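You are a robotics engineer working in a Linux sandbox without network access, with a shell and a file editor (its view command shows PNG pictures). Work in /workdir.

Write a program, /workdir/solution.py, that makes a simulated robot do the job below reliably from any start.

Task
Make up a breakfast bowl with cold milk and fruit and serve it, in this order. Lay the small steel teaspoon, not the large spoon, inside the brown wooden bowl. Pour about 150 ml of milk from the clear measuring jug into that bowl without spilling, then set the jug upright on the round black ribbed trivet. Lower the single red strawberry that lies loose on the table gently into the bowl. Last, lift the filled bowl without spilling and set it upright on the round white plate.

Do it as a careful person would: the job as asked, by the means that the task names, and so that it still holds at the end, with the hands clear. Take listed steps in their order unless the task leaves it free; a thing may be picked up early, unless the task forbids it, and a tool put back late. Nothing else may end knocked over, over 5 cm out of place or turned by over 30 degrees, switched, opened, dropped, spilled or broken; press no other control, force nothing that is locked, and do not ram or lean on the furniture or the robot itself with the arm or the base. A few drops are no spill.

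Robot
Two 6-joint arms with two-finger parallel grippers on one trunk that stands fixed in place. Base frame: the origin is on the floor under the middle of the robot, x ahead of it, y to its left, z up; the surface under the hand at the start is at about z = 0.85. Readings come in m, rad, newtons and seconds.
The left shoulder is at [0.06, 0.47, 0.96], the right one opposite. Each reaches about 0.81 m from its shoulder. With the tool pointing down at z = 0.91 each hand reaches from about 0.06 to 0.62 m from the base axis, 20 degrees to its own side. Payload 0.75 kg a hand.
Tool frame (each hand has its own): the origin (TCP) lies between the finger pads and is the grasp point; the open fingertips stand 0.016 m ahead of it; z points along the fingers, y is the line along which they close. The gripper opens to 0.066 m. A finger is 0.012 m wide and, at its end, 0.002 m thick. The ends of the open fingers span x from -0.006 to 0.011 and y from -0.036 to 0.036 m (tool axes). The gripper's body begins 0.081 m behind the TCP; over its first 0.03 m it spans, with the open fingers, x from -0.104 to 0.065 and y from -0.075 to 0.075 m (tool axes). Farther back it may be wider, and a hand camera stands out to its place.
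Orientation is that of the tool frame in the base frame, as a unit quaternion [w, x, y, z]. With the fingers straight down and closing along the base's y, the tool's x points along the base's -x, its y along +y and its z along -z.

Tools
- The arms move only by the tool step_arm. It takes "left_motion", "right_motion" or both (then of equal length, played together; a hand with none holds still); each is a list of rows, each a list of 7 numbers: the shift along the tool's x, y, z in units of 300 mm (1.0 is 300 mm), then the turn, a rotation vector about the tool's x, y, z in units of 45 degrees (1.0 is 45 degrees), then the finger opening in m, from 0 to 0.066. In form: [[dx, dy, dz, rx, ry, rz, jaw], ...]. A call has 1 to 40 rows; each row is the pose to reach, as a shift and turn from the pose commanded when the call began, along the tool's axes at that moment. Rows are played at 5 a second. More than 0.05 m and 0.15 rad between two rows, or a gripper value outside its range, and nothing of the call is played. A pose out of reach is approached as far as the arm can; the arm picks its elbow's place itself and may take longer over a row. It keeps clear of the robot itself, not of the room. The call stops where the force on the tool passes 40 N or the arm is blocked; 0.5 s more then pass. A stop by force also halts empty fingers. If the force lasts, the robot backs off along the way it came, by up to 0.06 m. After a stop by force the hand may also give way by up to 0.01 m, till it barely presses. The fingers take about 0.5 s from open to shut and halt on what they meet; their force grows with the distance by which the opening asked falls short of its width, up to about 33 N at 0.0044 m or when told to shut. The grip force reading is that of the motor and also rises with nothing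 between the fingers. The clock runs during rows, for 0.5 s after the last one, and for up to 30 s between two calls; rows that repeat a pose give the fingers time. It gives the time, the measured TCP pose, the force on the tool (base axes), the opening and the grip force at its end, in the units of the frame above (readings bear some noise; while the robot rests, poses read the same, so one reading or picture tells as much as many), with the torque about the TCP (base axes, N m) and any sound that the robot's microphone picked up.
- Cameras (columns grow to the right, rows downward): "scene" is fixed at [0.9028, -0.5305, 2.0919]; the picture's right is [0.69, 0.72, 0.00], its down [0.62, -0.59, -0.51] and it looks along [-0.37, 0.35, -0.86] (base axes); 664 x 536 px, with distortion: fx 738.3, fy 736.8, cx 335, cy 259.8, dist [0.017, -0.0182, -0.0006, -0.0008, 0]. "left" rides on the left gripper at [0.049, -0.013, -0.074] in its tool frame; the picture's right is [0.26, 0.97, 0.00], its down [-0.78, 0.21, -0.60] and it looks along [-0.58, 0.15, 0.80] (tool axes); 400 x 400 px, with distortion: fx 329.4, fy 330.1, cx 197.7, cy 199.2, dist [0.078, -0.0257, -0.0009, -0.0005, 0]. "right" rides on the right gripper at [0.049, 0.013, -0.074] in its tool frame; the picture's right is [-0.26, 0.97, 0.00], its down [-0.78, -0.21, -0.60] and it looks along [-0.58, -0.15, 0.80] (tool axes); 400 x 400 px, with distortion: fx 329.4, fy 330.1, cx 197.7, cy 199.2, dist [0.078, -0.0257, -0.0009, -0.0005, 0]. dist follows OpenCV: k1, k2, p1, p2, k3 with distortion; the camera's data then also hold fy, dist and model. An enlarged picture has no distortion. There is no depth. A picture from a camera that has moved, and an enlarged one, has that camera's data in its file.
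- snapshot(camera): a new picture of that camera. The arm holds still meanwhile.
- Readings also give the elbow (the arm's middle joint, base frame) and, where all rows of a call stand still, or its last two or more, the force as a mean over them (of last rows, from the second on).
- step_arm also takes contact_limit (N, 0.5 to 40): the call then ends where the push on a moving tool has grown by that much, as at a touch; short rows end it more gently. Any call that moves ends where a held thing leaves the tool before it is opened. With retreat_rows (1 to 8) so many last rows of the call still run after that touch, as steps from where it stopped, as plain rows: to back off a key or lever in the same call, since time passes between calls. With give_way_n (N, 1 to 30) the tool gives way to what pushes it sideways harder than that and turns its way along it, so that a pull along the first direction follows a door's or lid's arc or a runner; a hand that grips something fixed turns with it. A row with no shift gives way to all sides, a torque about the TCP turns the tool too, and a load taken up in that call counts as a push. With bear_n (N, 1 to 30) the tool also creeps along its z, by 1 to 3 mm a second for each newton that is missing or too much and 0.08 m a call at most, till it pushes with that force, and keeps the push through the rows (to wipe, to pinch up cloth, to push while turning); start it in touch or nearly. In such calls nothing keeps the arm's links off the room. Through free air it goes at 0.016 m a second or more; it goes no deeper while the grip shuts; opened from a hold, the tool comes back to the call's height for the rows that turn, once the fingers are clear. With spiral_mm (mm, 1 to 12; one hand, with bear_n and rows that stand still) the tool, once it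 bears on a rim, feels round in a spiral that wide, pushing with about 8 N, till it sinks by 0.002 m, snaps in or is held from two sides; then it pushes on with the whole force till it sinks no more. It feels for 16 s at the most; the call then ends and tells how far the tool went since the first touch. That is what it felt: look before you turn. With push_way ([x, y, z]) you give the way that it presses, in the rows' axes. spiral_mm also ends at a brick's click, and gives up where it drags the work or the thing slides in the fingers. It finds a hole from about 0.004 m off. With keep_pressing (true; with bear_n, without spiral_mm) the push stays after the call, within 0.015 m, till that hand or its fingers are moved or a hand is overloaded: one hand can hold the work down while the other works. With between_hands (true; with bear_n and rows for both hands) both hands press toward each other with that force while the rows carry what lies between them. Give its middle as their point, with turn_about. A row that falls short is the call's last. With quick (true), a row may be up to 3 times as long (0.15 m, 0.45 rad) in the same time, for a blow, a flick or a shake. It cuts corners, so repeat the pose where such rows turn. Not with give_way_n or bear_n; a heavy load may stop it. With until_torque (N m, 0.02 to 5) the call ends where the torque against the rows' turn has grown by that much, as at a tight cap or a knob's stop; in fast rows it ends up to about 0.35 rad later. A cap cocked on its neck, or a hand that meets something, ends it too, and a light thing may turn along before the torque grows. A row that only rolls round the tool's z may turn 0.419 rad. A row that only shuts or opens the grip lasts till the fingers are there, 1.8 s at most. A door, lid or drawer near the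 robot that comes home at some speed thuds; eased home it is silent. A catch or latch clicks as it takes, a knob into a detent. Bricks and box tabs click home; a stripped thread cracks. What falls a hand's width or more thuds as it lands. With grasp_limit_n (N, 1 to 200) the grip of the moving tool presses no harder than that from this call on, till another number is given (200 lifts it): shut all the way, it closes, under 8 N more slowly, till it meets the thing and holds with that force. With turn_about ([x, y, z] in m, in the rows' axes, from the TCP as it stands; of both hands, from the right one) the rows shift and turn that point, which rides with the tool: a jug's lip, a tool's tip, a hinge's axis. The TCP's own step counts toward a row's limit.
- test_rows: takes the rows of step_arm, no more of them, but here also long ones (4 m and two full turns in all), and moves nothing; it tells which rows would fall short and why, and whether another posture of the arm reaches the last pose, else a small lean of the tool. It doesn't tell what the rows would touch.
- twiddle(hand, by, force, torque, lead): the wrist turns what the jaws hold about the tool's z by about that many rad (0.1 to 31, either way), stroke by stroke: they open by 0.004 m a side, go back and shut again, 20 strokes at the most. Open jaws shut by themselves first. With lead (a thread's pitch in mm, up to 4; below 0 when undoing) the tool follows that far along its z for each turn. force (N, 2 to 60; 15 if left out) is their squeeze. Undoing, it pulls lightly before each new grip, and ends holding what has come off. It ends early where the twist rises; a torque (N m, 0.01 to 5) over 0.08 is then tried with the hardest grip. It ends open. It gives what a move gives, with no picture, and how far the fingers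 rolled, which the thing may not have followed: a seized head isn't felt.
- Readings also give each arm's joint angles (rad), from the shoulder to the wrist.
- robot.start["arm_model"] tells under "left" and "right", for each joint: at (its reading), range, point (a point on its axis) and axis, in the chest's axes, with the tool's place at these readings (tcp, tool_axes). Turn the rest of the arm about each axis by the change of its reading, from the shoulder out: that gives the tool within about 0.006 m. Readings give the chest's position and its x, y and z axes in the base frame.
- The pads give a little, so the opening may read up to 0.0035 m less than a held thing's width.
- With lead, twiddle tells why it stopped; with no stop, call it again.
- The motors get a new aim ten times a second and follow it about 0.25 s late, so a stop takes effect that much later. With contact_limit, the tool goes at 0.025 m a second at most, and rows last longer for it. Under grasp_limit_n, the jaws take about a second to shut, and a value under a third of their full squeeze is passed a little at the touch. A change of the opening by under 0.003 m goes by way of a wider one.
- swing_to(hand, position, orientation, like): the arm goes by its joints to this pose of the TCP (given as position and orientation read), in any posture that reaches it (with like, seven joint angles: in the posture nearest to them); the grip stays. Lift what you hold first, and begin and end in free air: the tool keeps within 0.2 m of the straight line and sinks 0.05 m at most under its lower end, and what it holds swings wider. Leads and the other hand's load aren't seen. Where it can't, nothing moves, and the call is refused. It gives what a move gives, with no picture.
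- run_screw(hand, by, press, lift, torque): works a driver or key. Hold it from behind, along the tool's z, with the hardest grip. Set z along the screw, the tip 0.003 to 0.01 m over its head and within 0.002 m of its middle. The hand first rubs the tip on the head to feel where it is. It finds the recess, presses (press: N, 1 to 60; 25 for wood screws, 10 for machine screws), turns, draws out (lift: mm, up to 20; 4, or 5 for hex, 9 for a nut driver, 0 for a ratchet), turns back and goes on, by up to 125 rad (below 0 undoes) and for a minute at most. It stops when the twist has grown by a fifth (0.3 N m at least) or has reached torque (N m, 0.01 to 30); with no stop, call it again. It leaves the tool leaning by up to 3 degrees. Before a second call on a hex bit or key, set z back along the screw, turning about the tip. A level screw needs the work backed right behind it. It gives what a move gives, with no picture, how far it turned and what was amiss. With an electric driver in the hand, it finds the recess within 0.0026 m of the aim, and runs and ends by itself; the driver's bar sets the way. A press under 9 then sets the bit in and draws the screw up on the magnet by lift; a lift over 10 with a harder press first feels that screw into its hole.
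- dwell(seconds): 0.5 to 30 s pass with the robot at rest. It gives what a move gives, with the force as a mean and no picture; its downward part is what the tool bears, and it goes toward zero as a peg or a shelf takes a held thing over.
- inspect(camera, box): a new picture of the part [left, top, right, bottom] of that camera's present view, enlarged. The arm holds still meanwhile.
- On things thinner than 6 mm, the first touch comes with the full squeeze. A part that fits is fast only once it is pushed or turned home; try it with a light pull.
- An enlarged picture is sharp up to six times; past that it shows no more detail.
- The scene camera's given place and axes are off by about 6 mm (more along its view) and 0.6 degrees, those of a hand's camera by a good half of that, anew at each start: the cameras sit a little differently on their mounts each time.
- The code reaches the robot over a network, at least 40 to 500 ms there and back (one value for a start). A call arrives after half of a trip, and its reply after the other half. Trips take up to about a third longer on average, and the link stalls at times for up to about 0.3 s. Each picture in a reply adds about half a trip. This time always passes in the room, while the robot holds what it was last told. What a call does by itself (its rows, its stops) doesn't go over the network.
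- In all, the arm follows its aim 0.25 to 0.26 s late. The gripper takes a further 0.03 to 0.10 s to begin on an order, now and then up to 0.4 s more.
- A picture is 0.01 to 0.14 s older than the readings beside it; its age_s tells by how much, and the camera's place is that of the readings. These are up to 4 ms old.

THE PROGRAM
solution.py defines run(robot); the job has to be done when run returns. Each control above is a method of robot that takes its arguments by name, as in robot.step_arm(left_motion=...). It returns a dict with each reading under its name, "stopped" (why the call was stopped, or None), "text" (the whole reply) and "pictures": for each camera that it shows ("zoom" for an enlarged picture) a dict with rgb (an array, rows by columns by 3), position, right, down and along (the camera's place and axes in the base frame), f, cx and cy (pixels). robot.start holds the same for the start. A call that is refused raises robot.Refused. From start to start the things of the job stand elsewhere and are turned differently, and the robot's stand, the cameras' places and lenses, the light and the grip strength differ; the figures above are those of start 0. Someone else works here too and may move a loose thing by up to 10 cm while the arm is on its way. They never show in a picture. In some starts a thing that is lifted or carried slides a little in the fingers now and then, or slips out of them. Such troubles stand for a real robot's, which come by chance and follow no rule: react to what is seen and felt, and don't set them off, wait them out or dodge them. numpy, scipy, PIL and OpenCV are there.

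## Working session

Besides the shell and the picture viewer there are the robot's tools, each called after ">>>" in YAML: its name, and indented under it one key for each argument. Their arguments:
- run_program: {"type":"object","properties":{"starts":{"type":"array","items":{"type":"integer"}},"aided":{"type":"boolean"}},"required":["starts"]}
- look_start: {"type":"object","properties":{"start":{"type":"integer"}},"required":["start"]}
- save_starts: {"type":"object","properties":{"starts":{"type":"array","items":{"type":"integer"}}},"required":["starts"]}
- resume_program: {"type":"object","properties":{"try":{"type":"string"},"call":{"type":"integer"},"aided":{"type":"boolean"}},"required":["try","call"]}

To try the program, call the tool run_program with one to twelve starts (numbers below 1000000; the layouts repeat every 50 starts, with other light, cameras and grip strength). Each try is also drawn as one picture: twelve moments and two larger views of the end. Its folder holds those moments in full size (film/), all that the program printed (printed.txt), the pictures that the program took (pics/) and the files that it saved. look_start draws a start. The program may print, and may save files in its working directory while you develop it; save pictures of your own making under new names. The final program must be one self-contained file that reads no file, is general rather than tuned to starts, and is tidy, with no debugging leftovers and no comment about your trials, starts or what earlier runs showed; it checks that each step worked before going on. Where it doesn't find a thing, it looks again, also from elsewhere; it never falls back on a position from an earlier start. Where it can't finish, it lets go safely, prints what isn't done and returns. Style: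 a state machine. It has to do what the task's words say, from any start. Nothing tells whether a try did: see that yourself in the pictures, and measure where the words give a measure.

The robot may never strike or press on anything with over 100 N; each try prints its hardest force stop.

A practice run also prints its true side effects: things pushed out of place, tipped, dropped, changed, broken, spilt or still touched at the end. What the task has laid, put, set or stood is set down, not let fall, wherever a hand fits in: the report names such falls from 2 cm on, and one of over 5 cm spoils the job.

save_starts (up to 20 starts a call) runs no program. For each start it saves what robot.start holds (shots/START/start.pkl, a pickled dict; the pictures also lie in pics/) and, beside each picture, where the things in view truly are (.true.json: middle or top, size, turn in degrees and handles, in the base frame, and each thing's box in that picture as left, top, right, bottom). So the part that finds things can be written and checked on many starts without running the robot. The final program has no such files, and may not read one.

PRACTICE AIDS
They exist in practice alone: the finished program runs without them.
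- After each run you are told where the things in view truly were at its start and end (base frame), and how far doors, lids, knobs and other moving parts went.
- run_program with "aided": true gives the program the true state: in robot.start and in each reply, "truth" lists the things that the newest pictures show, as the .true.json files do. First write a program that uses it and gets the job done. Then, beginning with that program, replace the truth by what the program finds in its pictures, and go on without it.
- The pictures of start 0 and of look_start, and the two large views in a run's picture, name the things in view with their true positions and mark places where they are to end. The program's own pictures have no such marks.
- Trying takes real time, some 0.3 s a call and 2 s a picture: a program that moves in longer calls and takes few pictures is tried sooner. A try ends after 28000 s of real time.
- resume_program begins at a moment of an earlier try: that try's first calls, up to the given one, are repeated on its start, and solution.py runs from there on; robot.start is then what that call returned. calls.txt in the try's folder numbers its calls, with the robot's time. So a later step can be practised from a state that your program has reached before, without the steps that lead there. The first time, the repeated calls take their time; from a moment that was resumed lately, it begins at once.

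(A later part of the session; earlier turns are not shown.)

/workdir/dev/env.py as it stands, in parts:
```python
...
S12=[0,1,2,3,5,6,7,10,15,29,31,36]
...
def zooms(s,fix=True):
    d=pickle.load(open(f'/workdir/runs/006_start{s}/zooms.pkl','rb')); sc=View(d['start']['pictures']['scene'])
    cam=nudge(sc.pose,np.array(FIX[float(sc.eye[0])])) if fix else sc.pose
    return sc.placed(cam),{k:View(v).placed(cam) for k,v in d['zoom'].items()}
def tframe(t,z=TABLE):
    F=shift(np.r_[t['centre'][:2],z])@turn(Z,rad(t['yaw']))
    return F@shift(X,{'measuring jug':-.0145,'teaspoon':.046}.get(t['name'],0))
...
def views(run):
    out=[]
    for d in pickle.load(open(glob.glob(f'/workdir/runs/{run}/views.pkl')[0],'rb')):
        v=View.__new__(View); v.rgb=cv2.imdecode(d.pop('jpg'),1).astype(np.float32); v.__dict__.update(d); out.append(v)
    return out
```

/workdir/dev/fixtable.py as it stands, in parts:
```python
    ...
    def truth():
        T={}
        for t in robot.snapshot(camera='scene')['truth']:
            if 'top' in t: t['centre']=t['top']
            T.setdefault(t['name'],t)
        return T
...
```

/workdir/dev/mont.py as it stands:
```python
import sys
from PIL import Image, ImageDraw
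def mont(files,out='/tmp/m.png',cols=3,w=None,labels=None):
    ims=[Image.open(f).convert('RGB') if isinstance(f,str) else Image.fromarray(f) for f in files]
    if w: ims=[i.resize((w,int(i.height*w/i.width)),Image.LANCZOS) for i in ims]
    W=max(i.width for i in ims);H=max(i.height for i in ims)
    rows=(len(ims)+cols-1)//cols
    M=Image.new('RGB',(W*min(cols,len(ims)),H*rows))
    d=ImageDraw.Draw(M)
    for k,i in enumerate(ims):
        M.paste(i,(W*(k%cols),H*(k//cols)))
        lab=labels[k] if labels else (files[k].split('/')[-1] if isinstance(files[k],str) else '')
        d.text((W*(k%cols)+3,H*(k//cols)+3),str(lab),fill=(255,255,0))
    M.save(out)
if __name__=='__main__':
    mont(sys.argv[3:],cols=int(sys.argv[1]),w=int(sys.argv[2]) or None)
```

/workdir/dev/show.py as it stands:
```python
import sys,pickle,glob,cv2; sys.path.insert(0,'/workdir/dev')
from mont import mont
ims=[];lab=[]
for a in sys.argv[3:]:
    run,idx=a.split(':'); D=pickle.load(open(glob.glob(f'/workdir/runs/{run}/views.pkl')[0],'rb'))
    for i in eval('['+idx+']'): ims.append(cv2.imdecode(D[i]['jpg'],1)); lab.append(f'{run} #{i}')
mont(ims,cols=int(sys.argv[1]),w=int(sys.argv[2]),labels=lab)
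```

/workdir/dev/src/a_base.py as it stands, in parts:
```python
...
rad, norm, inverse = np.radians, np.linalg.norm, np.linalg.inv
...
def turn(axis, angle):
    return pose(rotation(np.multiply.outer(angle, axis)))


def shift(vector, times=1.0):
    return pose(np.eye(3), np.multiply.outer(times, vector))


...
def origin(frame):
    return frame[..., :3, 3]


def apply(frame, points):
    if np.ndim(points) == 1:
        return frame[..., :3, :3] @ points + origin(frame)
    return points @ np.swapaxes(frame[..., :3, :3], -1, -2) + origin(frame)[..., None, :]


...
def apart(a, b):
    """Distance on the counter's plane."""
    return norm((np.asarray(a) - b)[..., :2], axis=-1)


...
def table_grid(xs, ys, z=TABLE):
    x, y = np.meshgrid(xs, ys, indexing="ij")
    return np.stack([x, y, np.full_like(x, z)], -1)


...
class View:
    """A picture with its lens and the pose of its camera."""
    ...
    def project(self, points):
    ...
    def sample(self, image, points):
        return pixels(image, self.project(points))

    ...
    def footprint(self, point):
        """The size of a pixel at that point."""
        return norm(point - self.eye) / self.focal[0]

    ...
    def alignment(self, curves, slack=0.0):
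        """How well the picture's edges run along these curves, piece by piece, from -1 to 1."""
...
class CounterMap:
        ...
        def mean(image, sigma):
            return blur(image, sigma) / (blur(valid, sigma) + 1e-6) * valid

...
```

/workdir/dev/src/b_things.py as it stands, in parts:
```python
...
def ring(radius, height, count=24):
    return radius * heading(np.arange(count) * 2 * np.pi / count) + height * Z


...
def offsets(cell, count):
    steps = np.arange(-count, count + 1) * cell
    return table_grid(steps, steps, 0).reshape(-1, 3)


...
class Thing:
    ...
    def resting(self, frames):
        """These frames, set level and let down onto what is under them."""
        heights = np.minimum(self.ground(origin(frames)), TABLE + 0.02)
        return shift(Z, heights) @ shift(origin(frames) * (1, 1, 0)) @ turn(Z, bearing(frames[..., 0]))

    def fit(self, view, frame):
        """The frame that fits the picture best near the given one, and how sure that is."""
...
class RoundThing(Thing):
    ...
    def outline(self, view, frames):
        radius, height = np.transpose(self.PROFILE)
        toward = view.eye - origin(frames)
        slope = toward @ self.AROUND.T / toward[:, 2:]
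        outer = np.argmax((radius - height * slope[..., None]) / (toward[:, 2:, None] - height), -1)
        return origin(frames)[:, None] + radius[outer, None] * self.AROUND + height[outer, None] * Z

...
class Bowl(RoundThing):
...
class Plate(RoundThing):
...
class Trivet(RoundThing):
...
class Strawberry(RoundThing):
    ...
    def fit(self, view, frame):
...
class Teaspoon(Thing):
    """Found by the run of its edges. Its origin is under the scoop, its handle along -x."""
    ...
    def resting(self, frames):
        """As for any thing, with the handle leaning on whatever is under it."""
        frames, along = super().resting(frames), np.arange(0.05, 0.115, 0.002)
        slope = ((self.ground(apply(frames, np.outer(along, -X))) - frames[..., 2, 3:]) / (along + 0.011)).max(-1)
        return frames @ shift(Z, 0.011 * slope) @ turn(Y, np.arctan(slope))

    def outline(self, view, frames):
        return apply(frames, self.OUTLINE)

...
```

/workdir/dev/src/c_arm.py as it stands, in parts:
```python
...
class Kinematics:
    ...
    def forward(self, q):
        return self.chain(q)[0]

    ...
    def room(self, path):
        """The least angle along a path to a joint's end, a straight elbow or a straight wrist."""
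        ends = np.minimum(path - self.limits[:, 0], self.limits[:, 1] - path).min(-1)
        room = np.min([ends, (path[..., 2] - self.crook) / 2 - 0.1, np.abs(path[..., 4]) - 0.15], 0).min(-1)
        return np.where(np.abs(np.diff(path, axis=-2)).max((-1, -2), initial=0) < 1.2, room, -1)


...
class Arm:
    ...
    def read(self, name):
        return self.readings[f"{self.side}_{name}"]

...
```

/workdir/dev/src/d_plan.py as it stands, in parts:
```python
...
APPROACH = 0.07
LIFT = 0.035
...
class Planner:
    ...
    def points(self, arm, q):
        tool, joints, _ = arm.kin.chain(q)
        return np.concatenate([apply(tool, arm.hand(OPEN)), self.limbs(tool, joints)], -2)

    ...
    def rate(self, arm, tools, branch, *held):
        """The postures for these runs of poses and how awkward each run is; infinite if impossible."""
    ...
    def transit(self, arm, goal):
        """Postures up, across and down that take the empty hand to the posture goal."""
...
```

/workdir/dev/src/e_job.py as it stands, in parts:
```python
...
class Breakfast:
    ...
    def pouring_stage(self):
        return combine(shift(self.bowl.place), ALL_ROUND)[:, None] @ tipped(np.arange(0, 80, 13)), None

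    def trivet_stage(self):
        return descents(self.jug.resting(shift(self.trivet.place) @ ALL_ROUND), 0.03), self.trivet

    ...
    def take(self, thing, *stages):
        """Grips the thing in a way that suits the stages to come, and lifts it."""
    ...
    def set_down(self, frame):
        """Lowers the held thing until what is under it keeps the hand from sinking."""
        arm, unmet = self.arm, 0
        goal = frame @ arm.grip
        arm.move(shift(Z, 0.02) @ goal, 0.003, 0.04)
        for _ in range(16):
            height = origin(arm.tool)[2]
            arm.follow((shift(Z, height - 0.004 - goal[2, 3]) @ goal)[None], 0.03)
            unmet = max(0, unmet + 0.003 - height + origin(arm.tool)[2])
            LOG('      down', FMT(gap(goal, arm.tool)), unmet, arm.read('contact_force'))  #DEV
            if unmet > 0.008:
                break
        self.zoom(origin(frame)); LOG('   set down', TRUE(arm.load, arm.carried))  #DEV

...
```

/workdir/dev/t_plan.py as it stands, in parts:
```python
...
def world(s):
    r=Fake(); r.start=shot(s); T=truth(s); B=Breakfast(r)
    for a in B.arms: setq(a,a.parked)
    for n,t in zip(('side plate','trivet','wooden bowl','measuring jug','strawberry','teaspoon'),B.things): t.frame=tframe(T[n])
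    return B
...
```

```bash
cd /workdir; grep == runs/012_start101/log.txt | cut -c4- | tr '\n' ';'; echo; for s in 130 144; do echo "--- $s"; grep -v ' look \| step ' runs/012_start$s/log.txt | awk '/LAY_SPOON/{f=1} f' | grep -v present | head -26 | cut -c1-160; done; echo --- 127; grep -v ' look \| step ' runs/012_start127/log.txt | awk '/LAY_SPOON/{f=1} f' | head -24 | cut -c1-160; echo --- 138;  grep -v ' look \| step ' runs/012_start138/log.txt | awk '/TAKE_BERRY/{f=1} f' | head -16 | cut -c1-160
```

```text
SURVEY 0.0 cpu 0.6145 wall 0.1073;CHECK_SPOON 11.3 cpu 3.5298 wall 34.0164;TAKE_SPOON 11.3 cpu 6.025 wall 55.5025;LAY_SPOON 62.9 cpu 8.0615 wall 124.6036;CHECK_SPOON 86.8 cpu 8.9373 wall 171.7119;CHECK_JUG 105.0 cpu 9.8827 wall 200.2834;TAKE_JUG 105.0 cpu 10.1407 wall 204.9285;POUR 144.2 cpu 20.7881 wall 277.8783;STAND_JUG 224.0 cpu 35.4686 wall 1028.0319;CHECK_JUG 253.4 cpu 37.8642 wall 1109.0917;CHECK_BERRY 264.0 cpu 38.2676 wall 1129.1388;TAKE_BERRY 264.0 cpu 38.6712 wall 1135.0639;LOWER_BERRY 299.2 cpu 42.3091 wall 1204.0264;CHECK_BERRY 319.8 cpu 43.3197 wall 1264.1778;CHECK_BOWL 331.5 cpu 44.1175 wall 1286.4354;TAKE_BOWL 331.5 cpu 44.2231 wall 1291.342;SERVE 371.0 cpu 47.3866 wall 1375.494;CHECK_BOWL 399.5 cpu 48.208 wall 1490.4827;
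--- 130
== LAY_SPOON 86.5 cpu 12.304 wall 178.4865
   carry 0.2968 height 0.0981
   brought #31 true-est [-16 -7 1] yaw -5 tilt 37/27.4 0.0053
   gone? #33 true-est [-11 -5 1] yaw -168 tilt 0/0.0 True None
   opened [-3.3 -13.6 2.9 | -0.5 1.0 -0.3] #34 true-est [-14 -6 -3] yaw -3 tilt 35/26.6
== CHECK_SPOON 101.2 cpu 13.0282 wall 211.64
   fit wooden bowl scene 0.7049 [ 0.533 -0.027  0.85 ] [-0.3 0.0 0.0 | 0.0 0.0 0.0] #35 true-est [-11 -5 1] yaw -168 tilt 0/0.0
   fit teaspoon scene 0.4955 [ 0.518 -0.04   0.864] [-10.0 2.0 -0.0 | -0.5 0.2 -5.5] #36 true-est [-7 -6 1] yaw 3 tilt 35/29.2
   fit teaspoon scene 0.4548 [0.262 0.35  0.85 ] [14.0 -4.0 0.0 | 0.0 0.0 79.2] #37 true-est [271 -315 36] yaw 173 tilt 35/0.0
   fit teaspoon scene 0.5472 [0.216 0.391 0.85 ] [-35.4 -4.4 0.0 | 0.0 0.0 -77.7] #38 true-est [318 -447 36] yaw -30 tilt 35/0.0
== TAKE_SPOON 111.5 cpu 15.4587 wall 241.2768
TROUBLE there is no way to hold the teaspoon that will do
   picture 39
== CHECK_SPOON 111.5 cpu 15.5599 wall 244.0214
   fit wooden bowl scene 0.7082 [ 0.533 -0.027  0.85 ] [0.3 0.0 0.0 | 0.0 0.0 0.0] #40 true-est [-11 -5 1] yaw -168 tilt 0/0.0
   fit teaspoon scene 0.5212 [0.213 0.388 0.85 ] [-2.4 -3.4 0.0 | 0.0 0.0 -1.1] #41 true-est [320 -444 36] yaw -29 tilt 35/0.0
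   fit teaspoon scene 0.4525 [0.262 0.35  0.85 ] [14.0 -4.0 0.0 | 0.0 0.0 79.2] #42 true-est [271 -315 36] yaw 173 tilt 35/0.0
   fit teaspoon scene 0.5217 [0.216 0.392 0.85 ] [-35.2 -3.8 0.0 | 0.0 0.0 -77.9] #43 true-est [318 -448 36] yaw -30 tilt 35/0.0
   fit teaspoon scene 0.5902 [0.526 0.276 0.868] [36.8 -22.0 18.0 | 0.0 0.0 147.3] #44 true-est [-41 -262 18] yaw 105 tilt 35/0.0
== TAKE_SPOON 111.5 cpu 18.6582 wall 263.0666
   plan 4.1679 left lean 15.0 cam up -0.2588 [-0.428  0.463  1.269 -0.044  1.121  0.207]
   gone? #47 true-est [-41 -262 18] yaw 105 tilt 35/0.0 True True
   gone? #49 true-est [-41 -262 18] yaw 105 tilt 35/0.0 True True
   gone? #51 true-est [-41 -262 18] yaw 105 tilt 35/0.0 True True
   at grasp [0.4 -0.9 -1.1 | -0.3 -0.2 -0.0]
   width 0.0 17.7
--- 144
== LAY_SPOON 53.3 cpu 8.2962 wall 108.2511
   carry 0.9149 height 0.1047
   brought #20 true-est [-22 7 -0] yaw 3 tilt 32/27.5 0.0055
   gone? #22 true-est [-16 4 1] yaw -61 tilt 0/0.0 True None
   opened [-5.9 -12.2 1.2 | -0.4 0.9 -0.1] #23 true-est [-16 3 -5] yaw 3 tilt 33/27.6
== CHECK_SPOON 77.4 cpu 9.033 wall 160.0005
   fit wooden bowl scene 0.7917 [ 0.604 -0.091  0.85 ] [0.0 0.0 0.0 | 0.0 0.0 0.0] #24 true-est [-16 4 1] yaw -61 tilt 0/0.0
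   fit teaspoon scene 0.5249 [ 0.599 -0.105  0.864] [-0.4 -3.0 -0.0 | -0.5 0.3 3.3] #25 true-est [-14 6 0] yaw -0 tilt 33/29.8
   fit teaspoon scene 0.3585 [ 0.269 -0.     0.85 ] [12.2 -2.6 0.0 | 0.0 0.0 -85.5] #26 true-est [336 -113 36] yaw -31 tilt 33/0.0
   fit teaspoon scene 0.4395 [ 0.239 -0.446  0.85 ] [-23.0 19.0 0.0 | 0.0 0.0 -38.5] #27 true-est [399 351 36] yaw -78 tilt 33/0.0
   fit teaspoon scene 0.5537 [0.639 0.222 0.868] [0.6 -12.0 18.0 | 0.0 0.0 27.0] #28 true-est [4 -268 18] yaw -144 tilt 33/0.0
== TAKE_SPOON 87.8 cpu 12.2315 wall 193.2999
TROUBLE there is no way to hold the teaspoon that will do
   picture 29
== CHECK_SPOON 87.8 cpu 12.2841 wall 196.1054
   fit wooden bowl scene 0.7936 [ 0.604 -0.091  0.85 ] [0.0 0.0 0.0 | 0.0 0.0 0.0] #30 true-est [-16 4 1] yaw -61 tilt 0/0.0
   fit teaspoon scene 0.564 [0.638 0.222 0.868] [-1.0 0.6 0.0 | 0.0 0.0 0.6] #31 true-est [5 -268 18] yaw -145 tilt 33/0.0
== TAKE_SPOON 87.8 cpu 12.8641 wall 203.3545
TROUBLE there is no way to hold the teaspoon that will do
   picture 32
== CHECK_SPOON 87.8 cpu 12.9209 wall 205.871
   fit wooden bowl scene 0.7971 [ 0.604 -0.091  0.85 ] [0.0 0.0 0.0 | 0.0 0.0 0.0] #33 true-est [-16 4 1] yaw -61 tilt 0/0.0
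   fit teaspoon scene 0.5603 [0.638 0.221 0.868] [0.6 -1.0 0.0 | 0.0 0.0 -0.6] #34 true-est [5 -267 18] yaw -144 tilt 33/0.0
== TAKE_SPOON 87.8 cpu 13.4705 wall 213.3762
TROUBLE there is no way to hold the teaspoon that will do
   picture 35
--- 127
== LAY_SPOON 47.4 cpu 8.3568 wall 104.9544
   present plate 536 share 1.0 score 0.868 ratio 0.868
   present trivet 536 share 1.0 score 0.7124 ratio 0.7124
   present wooden bowl 536 share 1.0 score 0.0452 ratio 0.0452
   fit wooden bowl scene 0.0527 [ 0.481 -0.04   0.85 ] [23.4 -7.6 0.0 | 0.0 0.0 0.0] #20 true-est [26 23 1] yaw -88 tilt 0/0.0
   fit wooden bowl scene 0.774 [ 0.514 -0.019  0.85 ] [2.0 0.7 0.0 | 0.0 0.0 0.0] #21 true-est [-7 2 1] yaw -88 tilt 0/0.0
   present jug 536 share 1.0 score 0.7346 ratio 0.7346
   present strawberry 536 share 1.0 score 0.4022 ratio 0.4022
   carry 1.4629 height 0.096
   brought #22 true-est [-8 7 1] yaw -1 tilt 31/31.1 0.0055
   present wooden bowl 536 share 0.7 score 0.6221 ratio 0.8887
   present wooden bowl 400 share 0.575 score 0.3546 ratio 0.6166
   gone? #24 true-est [-7 2 1] yaw -88 tilt 0/0.0 True True
   opened [-5.8 -9.5 4.5 | -0.7 0.8 -0.2] #25 true-est [-6 3 -4] yaw -2 tilt 32/30.8
== CHECK_SPOON 70.6 cpu 9.6029 wall 154.804
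   present plate 536 share 1.0 score 0.8542 ratio 0.8542
   present trivet 536 share 1.0 score 0.7131 ratio 0.7131
   fit wooden bowl scene 0.7541 [ 0.514 -0.019  0.85 ] [0.0 0.0 0.0 | 0.0 0.0 0.0] #26 true-est [-7 2 1] yaw -88 tilt 0/0.0
   present jug 536 share 1.0 score 0.7233 ratio 0.7233
   present strawberry 536 share 1.0 score 0.4241 ratio 0.4241
   fit teaspoon scene 0.6629 [ 0.511 -0.03   0.864] [-3.6 2.0 0.1 | 0.6 -0.0 -1.9] #27 true-est [-5 3 0] yaw -0 tilt 32/30.9
== CHECK_JUG 80.8 cpu 10.2695 wall 172.3085
   present plate 536 share 1.0 score 0.8536 ratio 0.8536
   present trivet 536 share 1.0 score 0.713 ratio 0.713
--- 138
== TAKE_BERRY 216.6 cpu 24.8137 wall 1105.6977
   plan 1.9093 right lean 18.0 cam up -0.309 [ 0.813  0.166  1.778  0.207  1.397 -2.4  ]
   present strawberry 536 share 0.0 score 0.0422 ratio 4.2245
   present strawberry 400 share 1.0 score 0.1976 ratio 0.1976
   gone? #76 true-est [13 21 0] yaw -7 tilt 21/0.0 None True
   present strawberry 400 share 1.0 score 0.1976 ratio 0.1976
   present strawberry 536 share 0.0 score 0.0 ratio 0.0
   present strawberry 400 share 1.0 score 0.1278 ratio 0.1278
   gone? #78 true-est [13 21 0] yaw -7 tilt 21/0.0 None False
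   present strawberry 400 share 1.0 score 0.1278 ratio 0.1278
TROUBLE the strawberry is no longer where it was
   picture 79
== CHECK_BERRY 241.7 cpu 26.9864 wall 1154.1319
   present plate 536 share 1.0 score 0.8851 ratio 0.8851
   fit wooden bowl scene 0.6776 [0.391 0.006 0.85 ] [0.0 0.0 0.0 | 0.0 0.0 0.0] #80 true-est [12 25 1] yaw -92 tilt 0/0.0
   present jug 536 share 1.0 score 0.875 ratio 0.875
```

```bash
cd /workdir && awk '/TAKE_SPOON/{f=1} /LAY_SPOON/{exit} f' runs/012_start127/log.txt | grep -v present | cut -c1-170; sed -n 1,45p runs/012_start127/calls.txt | cut -c1-100 | tail -28; python3 dev/show.py 4 400 012_start127:8,11,12,13,14,16,18,19 012_start130:36,38,44 012_start144:28
```

```text
== TAKE_SPOON 10.0 cpu 6.0558 wall 50.408
   plan 0.3877 right lean 0.0 cam up -0.0 [ 1.137  0.646  1.003  0.006  1.52  -1.28 ]
   right look 178 err [3.9 2.6 -1.2 | 1.4 -2.5 -2.3] new [-5.7 -0.3 0.9 | 0.2 -1.5 -0.0] sd [1.1 0.7 0.9 | 0.3 0.7 0.1]
      step right [0.288 0.007 0.929] [0.8 -3.0 -12.1 | -1.5 0.3 -0.3] [-6.2, -12.1, -5.0]
      step right [0.288 0.007 0.929] [0.2 0.4 -7.0 | -0.5 0.6 -0.1] [1.5, 3.5, -3.3]
      step right [0.288 0.007 0.929] [1.0 0.6 -1.6 | 0.3 -0.1 -0.0] [13.2, 23.6, 1.7]
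   right look 122 err [4.0 2.2 -2.0 | 1.8 -2.3 -2.4] new [-1.0 -0.6 -1.0 | 0.5 -0.7 -0.0] sd [1.3 0.9 1.0 | 0.6 0.8 0.2]
   gone? #14 true-est [-7 3 0] yaw -1 tilt 0/0.0 True True
      step right [0.288 0.007 0.899] [-0.2 1.5 8.9 | 1.0 -0.3 -0.3] [2.7, 2.8, 5.1]
      step right [0.288 0.007 0.899] [-0.4 -0.0 0.3 | 0.3 0.1 0.0] [-0.1, 2.1, 4.7]
   right look 83 err [3.1 1.5 -1.1 | 2.1 -3.1 -2.7] new [-1.7 -1.2 0.2 | 0.7 -1.2 -0.4] sd [1.1 0.8 0.9 | 0.7 1.0 0.3]
   gone? #16 true-est [-7 3 0] yaw -1 tilt 0/0.0 True True
      step right [0.288 0.007 0.869] [0.5 -1.3 -2.5 | -0.1 0.2 0.0] [1.4, 4.0, 5.2]
      step right [0.288 0.007 0.869] [0.2 -2.1 -1.7 | -0.6 0.1 0.0] [-9.1, -19.9, -1.0]
      step right [0.288 0.007 0.869] [-0.3 -0.6 -1.4 | -0.3 -0.0 0.1] [-4.9, -12.2, -2.8]
      step right [0.288 0.007 0.869] [-0.9 0.5 -1.2 | 0.1 0.2 -0.4] [3.6, 7.2, 0.6]
      step right [0.288 0.007 0.869] [-0.5 -0.4 -1.1 | 0.0 0.4 -0.4] [2.0, 4.7, -1.7]
   right look: no match
   gone? #18 true-est [-7 3 0] yaw -1 tilt 0/0.0 None True
   at grasp [-0.5 -0.4 -1.1 | 0.0 0.4 -0.4]
   width 0.0055 33.0
      step right [0.289 0.006 0.903] [-1.7 -1.2 -10.6 | -1.1 0.7 -0.1] [-0.4, 0.2, -7.6]
      step right [0.289 0.006 0.903] [0.8 0.4 2.2 | 0.3 -0.1 -0.1] [4.6, 11.9, -3.6]
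   lifted #19 true-est [-7 3 -0] yaw -1 tilt 1/0.4 0.0055
18 24.5 s step_arm
19 24.6 s snapshot
20 26.8 s step_arm
21 28.1 s step_arm
22 29.3 s step_arm
23 30.5 s step_arm
24 30.5 s snapshot
25 31.0 s inspect
26 32.6 s step_arm
27 33.8 s step_arm
28 33.8 s snapshot
29 34.1 s inspect
30 36.0 s step_arm
31 37.2 s step_arm
32 38.4 s step_arm
33 39.6 s step_arm
34 40.8 s step_arm
35 40.8 s snapshot
36 41.1 s inspect
37 44.0 s step_arm
38 46.0 s step_arm
39 47.4 s step_arm
40 47.5 s inspect
41 47.6 s snapshot
42 47.8 s inspect
43 48.2 s inspect
44 57.0 s step_arm
45 62.4 s step_arm
```

View /tmp/m.png

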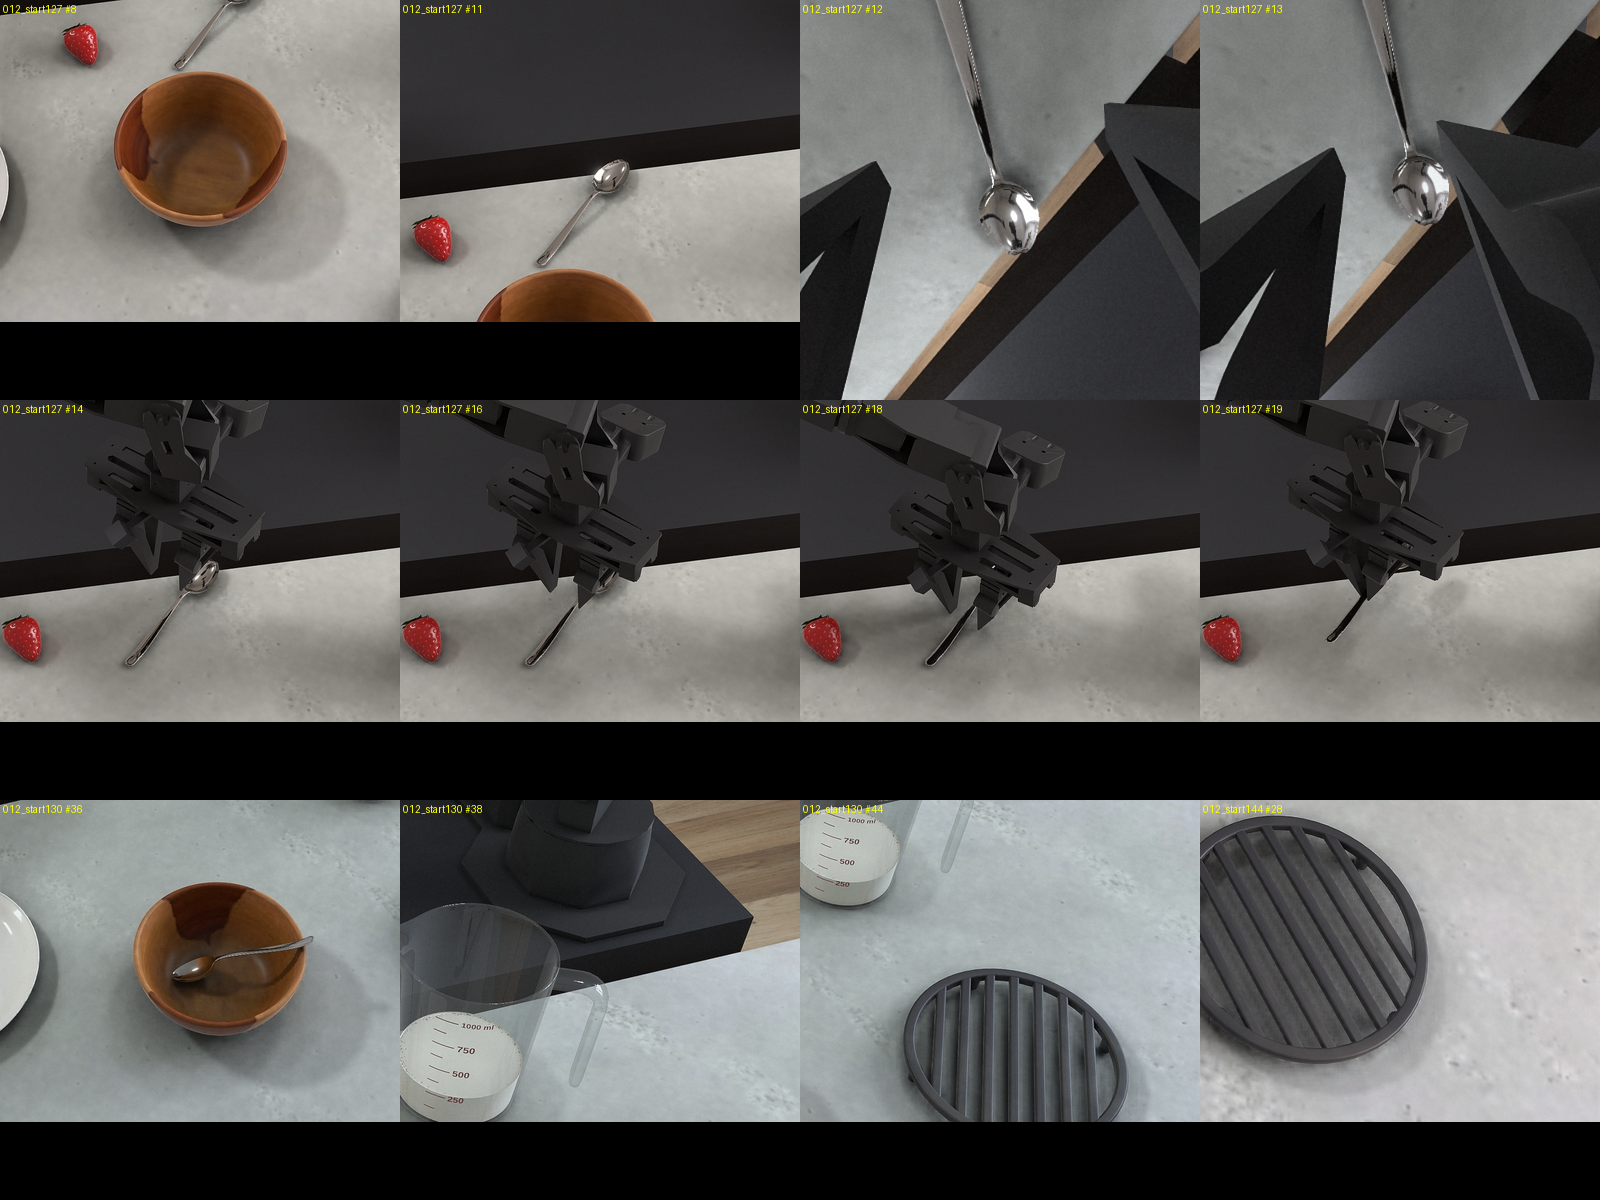

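```bash
cd /workdir && cat > /tmp/a.py <<'E'
__name__='x'
exec(open('/workdir/dev/t_plan.py').read())
B=world(27); arm=B.arms[1]; P=B.planner
way=np.concatenate(P.transit(arm,np.array([ 1.137,0.646,1.003,0.006,1.52,-1.28 ])))
pts=P.points(arm,way); d=KDTree(apply(B.bowl.frame,ring(.0764,.063,60))).query(pts)[0].min(1)
print(d.min(),d[-10:], origin(arm.kin.forward(way))[::6])
B.bowl.frame=shift((.514,-.019,.85)); B.spoon.frame=B.spoon.resting(shift((.511,-.03,.85))@turn(Z,rad(-92)))
B.jug.frame=shift((.007,-.002,0))@B.jug.frame; B.trivet.frame=shift((.007,-.002,0))@B.trivet.frame
print(P.take(B.jug,[B.pouring_stage(),B.trivet_stage()])[0],P.take(B.jug,[B.pouring_stage()])[0],P.take(B.jug,[B.trivet_stage()])[0],P.take(B.jug,[])[0])
th=B.jug; grips,frame=th.GRIPS,th.frame; a=B.arms[0]
tools = np.stack([frame @ grips @ shift(Z, -APPROACH), frame @ grips, shift(Z,LIFT)@frame @ grips], 1)
for b in (1,-1):
    q,c=P.rate(a,tools,b,th); print(c,a.kin.room(q)); print(q[np.argmax(a.kin.room(q))])
print(a.kin.limits,a.kin.shoulder)
E
python3 /tmp/a.py; grep -h 'fit jug\|left look' runs/012_start127/log.txt | head -4; ls runs/012_start127/film
```

```text
0.045077388154101034 [0.061 0.081 0.081 0.081 0.08  0.079 0.079 0.078 0.078 0.077] [[ 0.278 -0.654  1.147]
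 [ 0.278 -0.654  1.147]
 [ 0.334 -0.624  1.139]
 [ 0.408 -0.551  1.121]
 [ 0.458 -0.448  1.097]
 [ 0.473 -0.325  1.066]
 [ 0.445 -0.195  1.03 ]
 [ 0.372 -0.074  0.989]
 [ 0.28   0.009  0.95 ]
 [ 0.279  0.005  0.942]]
3.530146412570994 2.8471375088497126 2.2346411317548007 1.1536941815278183
[  inf   inf   inf   inf   inf   inf   inf   inf 0.592 0.652   inf   inf] [-0.598 -0.596 -0.397 -0.397 -0.185 -0.186 -1.    -0.061  0.058  0.048  0.06   0.003]
[[-0.476 -0.621  3.047  2.678  0.654  0.307]
 [-0.337 -0.171  2.866  2.959  0.885  0.081]
 [-0.337 -0.375  2.823  2.906  0.644  0.155]]
[  inf   inf   inf   inf   inf   inf   inf   inf 0.592 0.652   inf   inf] [-0.965 -0.963 -0.764 -0.764 -0.552 -0.553 -1.    -0.061  0.058  0.048 -0.006  0.075]
[[-0.471 -0.658  3.031 -0.488 -0.606  0.342]
 [-0.335 -0.204  2.856 -0.187 -0.843  0.09 ]
 [-0.335 -0.398  2.809 -0.245 -0.608  0.168]]
[[-3.054  3.054]
 [-1.815  1.222]
 [ 0.035  3.107]
 [-3.054  3.054]
 [-1.833  2.199]
 [-3.054  3.054]] [0.06 0.47 0.96]
   left look 183 err [14.5 -0.4 -5.1 | 4.5 -1.9 1.1] new [14.5 -0.4 -5.1 | 4.5 -1.9 1.1] sd [2.4 2.4 2.4 | 0.1 0.1 0.0]
   fit jug scene 0.6448 [0.361 0.29  0.85 ] [-1.0 4.0 0.0 | 0.0 0.0 80.3] #9 true-est [-5 6 -0] yaw -1 tilt 0/0.0
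   fit jug scene 0.6444 [0.361 0.29  0.85 ] [0.0 0.0 0.0 | 0.0 0.0 0.0] #28 true-est [-5 6 -0] yaw -1 tilt 0/0.0
   fit jug scene 0.6429 [0.361 0.29  0.85 ] [0.0 0.0 0.0 | 0.0 0.0 0.0] #31 true-est [-5 6 -0] yaw -1 tilt 0/0.0
00_0s.png
01_13s.png
02_36s.png
03_48s.png
04_69s.png
05_82s.png
06_83s.png
07_84s.png
08_85s.png
09_87s.png
10_88s.png
11_89s.png
```

```bash
cd /workdir && for s in 101 106 111 115 117 125 129 130 138 141 144; do echo "$s: $(grep 'lifted\|brought\|set down\|opened\|settled' runs/012_start$s/log.txt | sed -E 's/ +/ /g; s/true-est //; s/#[0-9]+ //; s/ 0\.0[0-9]+$//; s/lifted/\nL/; s/brought/B/; s/set down/D/; s/opened \[([^|]*)\|[^]]*\]/O(\1)/; s/yaw /y/; s/tilt /t/; s/\.[0-9]+//g' | tr -d '\n' | sed 's/ L /\n   L /g')"; done
```

```text
101: 
   L [7 11 1] y-1 t0/0 B [6 9 3] y-1 t27/26 O(-10 7 4 ) [3 6 -3] y-1 t32/26
   L [5 9 -4] y1 t4/0 B [-0 8 -7] y-0 t6/0 settled 150 B [3 3 -15] y-3 t8/1 D [5 3 -7] y-2 t5/0 O(-3 16 -1 ) [6 5 -11] y7 t0/0
   L [-1 12 0] y-0 t22/0 B [1 10 -1] y-0 t21/0 O(-4 -3 12 ) [-16 -2 -3] y-5 t80/0
   L [2 6 -7] y-92 t6/0 B [-3 6 -8] y-92 t4/2 D [-4 8 1] y-92 t0/0 O(-8 -3 13 ) [-4 8 1] y-92 t0/0
106: 
   L [-9 -17 1] y-1 t0/0 B [-10 -23 5] y0 t28/27 O(-4 6 15 ) [-7 -19 -2] y-0 t31/26
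   L [-7 -17 -3] y1 t4/0 B [-14 -15 -5] y1 t4/1 settled 148 B [-7 -23 -3] y-1 t5/0 D [-2 -14 2] y-1 t0/0 O(-7 17 2 ) [-1 -14 1] y-1 t0/0
   L [-13 -20 1] y2 t21/0 B [-5 -18 3] y-3 t17/14 O(1 -5 18 ) [-0 -19 -13] y-8 t13/15
   L [-9 -21 -7] y-93 t5/0 B [-10 -19 -5] y-93 t4/1 D [-8 -19 2] y-94 t1/0 O(-4 -4 15 ) [-9 -21 2] y-95 t0/0
111: 
   L [-32 -27 4] y9 t89/0 B [-35 -33 7] y11 t81/31 O(-13 -5 0 ) [-28 -32 -2] y12 t31/30
   L [-22 -15 -6] y-0 t5/0 B [-18 -22 -8] y2 t6/1 settled 144 B [-18 -22 -4] y3 t5/0 D [-19 -25 1] y4 t0/0 O(-18 -8 -14 ) [-19 -25 1] y4 t0/0
   L [-35 -33 2] y-4 t21/0 B [-28 -28 0] y6 t47/30 O(-9 -13 -3 ) [-38 -44 -5] y17 t68/29
   L [-31 -27 -5] y-178 t6/0 B [-31 -27 -12] y-177 t6/0 D [-28 -30 -2] y-175 t2/0 O(-4 3 10 ) [-27 -31 -3] y-175 t0/0
115: 
   L [-2 -8 1] y-2 t7/0 B [-1 -9 3] y-1 t29/27 O(-5 -8 2 ) [-3 -10 -2] y-1 t31/27
   L [5 -19 -8] y-4 t7/0 B [-5 -22 -8] y-3 t7/1 settled 159 B [-1 -16 -9] y-2 t9/1 D [-1 -12 1] y-2 t1/0 O(-9 18 -1 ) [0 -12 -0] y-2 t0/0
   L [-2 -10 -1] y3 t21/0 B [-4 -11 -0] y7 t31/14 O(1 -10 1 ) [-6 -12 -4] y9 t37/15
   L [-6 -13 -5] y-3 t5/0 B [-7 -11 -6] y-3 t6/2 D [-5 -10 3] y-3 t2/0 O(-8 -1 13 ) [-4 -10 2] y-3 t0/0
117: 
   L [7 -2 0] y-0 t1/0 B [7 -1 -1] y-1 t27/26 O(-6 2 0 ) [8 -2 -5] y-0 t30/26
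   L [7 -6 -5] y3 t5/0 B [6 -5 -7] y2 t5/0 settled 154 B [7 -3 -7] y2 t5/0 D [4 -4 1] y2 t1/0 O(-14 3 1 ) [2 -4 -0] y-0 t0/0
   L [10 -2 -1] y-3 t20/0 B [2 -4 -2] y-2 t20/0 O(-6 -10 10 ) [-1 -8 -10] y0 t15/0
   L [2 2 -5] y-84 t5/0 B [3 4 -6] y-84 t4/1 D [6 7 -0] y-82 t0/0 O(-5 -6 13 ) [6 6 -0] y-82 t0/0
125: 
   L [-4 20 -0] y-1 t1/0 B [-5 19 0] y-0 t28/27 O(-9 10 -0 ) [-7 19 -2] y-1 t30/27
   L [-3 20 -7] y-0 t5/0 B [-3 19 -6] y0 t4/1 settled 150 B [-6 18 -4] y0 t2/1 D [-6 16 3] y-1 t2/0 O(-17 -3 2 ) [-6 14 2] y-1 t0/0
   L [-4 22 -0] y-6 t21/0 B [-4 17 -1] y-1 t32/15 O(-10 -9 -1 ) [-33 -9 -7] y-155 t170/15
   L [-9 9 -1] y92 t2/0 B [-18 24 9] y92 t1/2 D [-22 20 16] y93 t2/0 O(-12 3 12 ) [-25 19 15] y92 t0/0
129: 
   L [-5 9 0] y-1 t0/0 B [-4 11 0] y-0 t31/27 O(1 -14 5 ) [-5 13 -2] y0 t31/27
   L [-0 4 -5] y3 t4/0 B [-5 6 -6] y3 t4/0 settled 154 B [-2 -10 -22] y1 t8/1 D [4 -13 -15] y1 t1/0 O(-2 16 5 ) [5 -12 -16] y1 t0/0
   L [-7 5 0] y-13 t21/0 B [-2 3 -0] y-13 t20/1 O(-10 5 13 ) [-3 8 -10] y-17 t0/0
   L [-6 4 -1] y-93 t4/0 B [-10 7 -3] y-93 t4/2 D [-8 7 3] y-93 t0/0 O(-3 -3 17 ) [-8 7 3] y-93 t0/0
130: 
   L [-12 -8 1] y-4 t23/0 B [-16 -7 1] y-5 t37/27 O(-3 -13 2 ) [-14 -6 -3] y-3 t35/26
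138: 
   L [11 19 0] y-1 t0/0 B [16 19 3] y-2 t33/30 O(-10 -3 6 ) [16 22 -3] y0 t33/30
   L [14 27 -2] y-2 t3/0 B [16 30 -4] y-2 t3/0 settled 152 B [14 34 -4] y-2 t2/1 D [16 31 2] y-2 t0/0 O(-13 -5 7 ) [16 31 1] y-2 t0/0
141: 
   L [15 -8 2] y-1 t2/0 B [12 -11 1] y-0 t27/27 O(-11 10 -4 ) [12 -8 -2] y0 t32/27
   L [17 -6 -7] y1 t6/0 B [16 -5 -8] y1 t4/1 settled 152 B [16 -5 -6] y2 t5/0 D [12 -8 2] y0 t1/0 O(-15 -4 2 ) [13 -9 1] y0 t0/0
   L [9 -10 0] y-1 t21/0 B [12 -9 2] y-6 t17/14 O(-9 -8 9 ) [4 -17 -7] y14 t22/14
   L [7 -8 -7] y141 t8/0 B [4 -8 -10] y141 t8/1 D [7 -8 2] y141 t0/0 O(-6 -11 -2 ) [6 -9 2] y142 t0/0
144: 
   L [-20 5 1] y3 t14/0 B [-22 7 -0] y3 t32/27 O(-5 -12 1 ) [-16 3 -5] y3 t33/27
```

```bash
cd /workdir && cat > dev/mk_spoon.py <<'E'
exec(open('/workdir/dev/env.py').read())
import re,os
rng=np.random.default_rng(0); out=[]
def crop(v,f):
    c=v.project(apply(f,-.046*X)).astype(int); h=int(.11/v.footprint(origin(f))); lo=np.maximum(c-h,0); w=View.__new__(View)
    w.rgb=v.rgb[lo[1]:max(c[1]+h,lo[1]+30),lo[0]:max(c[0]+h,lo[0]+30)].astype(np.uint8); w.pose=v.pose; w.focal=v.focal; w.centre=v.centre-lo; w.dist=v.dist
    return w.__dict__
for run in sys.argv[2:]:
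    V=views(run); L=open(f'runs/{run}/log.txt').read().split('== POUR')[0]
    def first(n): return shift(np.array(re.search(r'fit %s scene \S+ \[([^\]]*)\]'%n,L).group(1).split(),float))
    pl,tr=Plate(),Trivet(); bo=Bowl(); pl.frame,tr.frame=first('plate'),first('trivet'); sp=Teaspoon(pl,tr,bo); bo.frame=first('wooden bowl'); seen=[]
    for i in range(6):
        for k in range(9):
            v=V[i]; g=table_grid([0.36, 0.72], [-0.34, 0, 0.36]).reshape(-1, 3)[i]+rng.uniform(-.18,.18,3)*(1,1,0)
            if k<2 and i in(2,5): g=(tr.place if i==5 else origin(first('jug')))+rng.uniform(-.07,.07,3)*(1,1,0)
            if g[0]>.85: continue
            f,q=sp.fit(v,shift(g))
            if q>.2: f,q=sp.fit(v,f)
            if q>.25 and apart(apply(f,-.046*X),np.array(V[5].truth['teaspoon']['centre']))>.09: out.append((run,i,0,q,f,crop(v,f)))
    for m in re.finditer(r'fit (teaspoon|wooden bowl) scene (\S+) \[([^\]]*)\].*#(\d+) true-est \[([^\]]*)\] yaw (\S+)',L):
        p=np.array(m[3].split(),float); v=V[int(m[4])]; e=np.array(m[5].split(),float)
        if m[1]!='teaspoon':
            if float(m[2])>.4: bo.frame=shift(p)
            continue
        if any(apart(p,s)<.004 for s in seen): continue
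        seen.append(p); f,q=sp.fit(v,shift(p)); out.append((run,int(m[4]),int(norm(e)<50 and abs(float(m[6]))<12),q,f,crop(v,f)))
if sys.argv[1]=='a':
  for s in S12:
    sc,Zs=zooms(s); v=Zs['teaspoon']; f,q=Teaspoon().fit(v,tframe(truth(s)['teaspoon'])); out.append((f'z{s}',0,1,q,f,crop(v,f)))
pickle.dump(out,open(f'/workdir/dev/spoon_{sys.argv[1]}.pkl','wb'))
E
python3 dev/mk_spoon.py a 012_start{101,106,111,115,117,125} & python3 dev/mk_spoon.py b 012_start{127,129,130,138,141,144} 011_start{2,5}; wait
cat > dev/t_spoon.py <<'E'
exec(open('/workdir/dev/env.py').read())
D=sum([pickle.load(open(f,'rb')) for f in sorted(glob.glob('/workdir/dev/spoon_*.pkl'))],[]); sp=Teaspoon(); R=[]
for run,i,y,q,f,d in D:
    v=View.__new__(View); v.__dict__.update(d); v.rgb=v.rgb.astype(np.float32)
    if min(v.rgb.shape[:2])<20: continue
    a=v.alignment(sp.outline(v,f[None]))[0]; l,r=a[:18],a[:17:-1]; both=(l+r)/2
    side=np.mean([v.alignment(apply(f,sp.SIDE[2:11]*(1,0,1)+s*Y)[None]).mean() for s in (-.016,-.011,.011,.016)])
    sc=v.sample(v.bright,apply(f,offsets(.002,5)*(1.4,.9,1)+.006*Z))
    R.append((run,i,y,q,both[2:10].mean(),both[10:].mean(),both[[0,10,16,17]].mean(),min(l[10:].mean(),r[10:].mean()),side,np.nanstd(sc),np.minimum(l,r).mean(),f[2,3]))
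A=np.array([r[2:] for r in R],float); print(len(A),A[:,0].sum())
print('q handle scoop cross minscoop side std pairmin')
for r in sorted([r for r in R if r[2]],key=lambda r:r[3])[:16]+sorted([r for r in R if not r[2]],key=lambda r:-r[3])[:22]: print(r[0][-3:],r[1],r[2],np.round(r[3:],2))
E
python3 dev/t_spoon.py
```

```text
456 44.0
q handle scoop cross minscoop side std pairmin
rt2 12 1 [0.37 0.39 0.5  0.17 0.41 0.2  0.17 0.23 0.86]
rt5 11 1 [0.39 0.53 0.32 0.28 0.26 0.2  0.12 0.22 0.86]
rt5 20 1 [0.42 0.58 0.39 0.12 0.28 0.26 0.21 0.25 0.85]
rt5 18 1 [0.42 0.6  0.38 0.15 0.37 0.24 0.22 0.27 0.85]
rt5 28 1 [0.42 0.62 0.44 0.15 0.31 0.2  0.13 0.34 0.85]
rt5 27 1 [0.49 0.77 0.34 0.21 0.33 0.15 0.27 0.31 0.85]
130 36 1 [ 0.5   0.48  0.48  0.45  0.31 -0.03  0.35  0.21  0.86]
144 25 1 [ 0.53  0.43  0.67  0.65  0.54 -0.16  0.23  0.24  0.86]
125 12 1 [0.55 0.61 0.42 0.37 0.42 0.35 0.23 0.38 0.85]
z6 0 1 [0.56 0.6  0.64 0.36 0.63 0.14 0.29 0.45 0.85]
z36 0 1 [0.57 0.57 0.56 0.53 0.43 0.07 0.27 0.38 0.85]
z1 0 1 [0.57 0.59 0.51 0.48 0.45 0.12 0.24 0.32 0.85]
141 25 1 [0.58 0.85 0.43 0.43 0.32 0.   0.35 0.46 0.86]
z10 0 1 [0.59 0.76 0.34 0.26 0.28 0.07 0.32 0.44 0.85]
101 11 1 [0.6  0.64 0.67 0.34 0.53 0.19 0.26 0.38 0.85]
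z5 0 1 [0.6  0.79 0.37 0.57 0.17 0.19 0.29 0.44 0.85]
125 1 0 [0.73 0.82 0.78 0.72 0.62 0.35 0.05 0.64 0.86]
138 5 0 [0.73 0.92 0.64 0.37 0.54 0.73 0.31 0.61 0.87]
138 5 0 [0.73 0.93 0.63 0.33 0.53 0.71 0.26 0.64 0.87]
138 5 0 [0.71 0.94 0.59 0.23 0.53 0.74 0.29 0.6  0.87]
rt2 4 0 [0.71 0.86 0.61 0.25 0.52 0.7  0.16 0.63 0.85]
rt2 3 0 [0.68 0.86 0.58 0.3  0.57 0.64 0.17 0.59 0.85]
rt2 3 0 [0.68 0.86 0.58 0.32 0.57 0.64 0.17 0.58 0.85]
125 4 0 [0.68 0.84 0.56 0.26 0.43 0.61 0.21 0.56 0.85]
125 5 0 [0.68 0.88 0.53 0.31 0.44 0.53 0.19 0.57 0.87]
130 0 0 [0.68 0.86 0.57 0.23 0.45 0.6  0.1  0.54 0.85]
138 5 0 [0.67 0.89 0.54 0.22 0.54 0.61 0.28 0.47 0.87]
125 5 0 [0.67 0.9  0.52 0.28 0.5  0.51 0.17 0.57 0.87]
130 0 0 [0.67 0.86 0.54 0.21 0.39 0.6  0.1  0.53 0.85]
125 5 0 [0.66 0.9  0.46 0.15 0.37 0.55 0.16 0.51 0.87]
125 5 0 [0.66 0.89 0.48 0.21 0.46 0.47 0.17 0.56 0.87]
125 3 0 [0.66 0.81 0.52 0.41 0.46 0.61 0.11 0.49 0.85]
125 4 0 [0.65 0.69 0.7  0.62 0.58 0.38 0.02 0.54 0.86]
125 0 0 [0.65 0.85 0.51 0.33 0.37 0.52 0.22 0.45 0.87]
111 0 0 [0.65 0.91 0.4  0.12 0.19 0.49 0.07 0.52 0.85]
111 0 0 [0.65 0.91 0.39 0.12 0.19 0.49 0.07 0.52 0.85]
115 5 0 [0.65 0.91 0.51 0.16 0.48 0.67 0.14 0.54 0.87]
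141 5 0 [0.65 0.81 0.48 0.28 0.39 0.61 0.17 0.58 0.87]
numpy/lib/_nanfunctions_impl.py:2015: RuntimeWarning: Degrees of freedom <= 0 for slice.
  var = nanvar(a, axis=axis, dtype=dtype, out=out, ddof=ddof,
```

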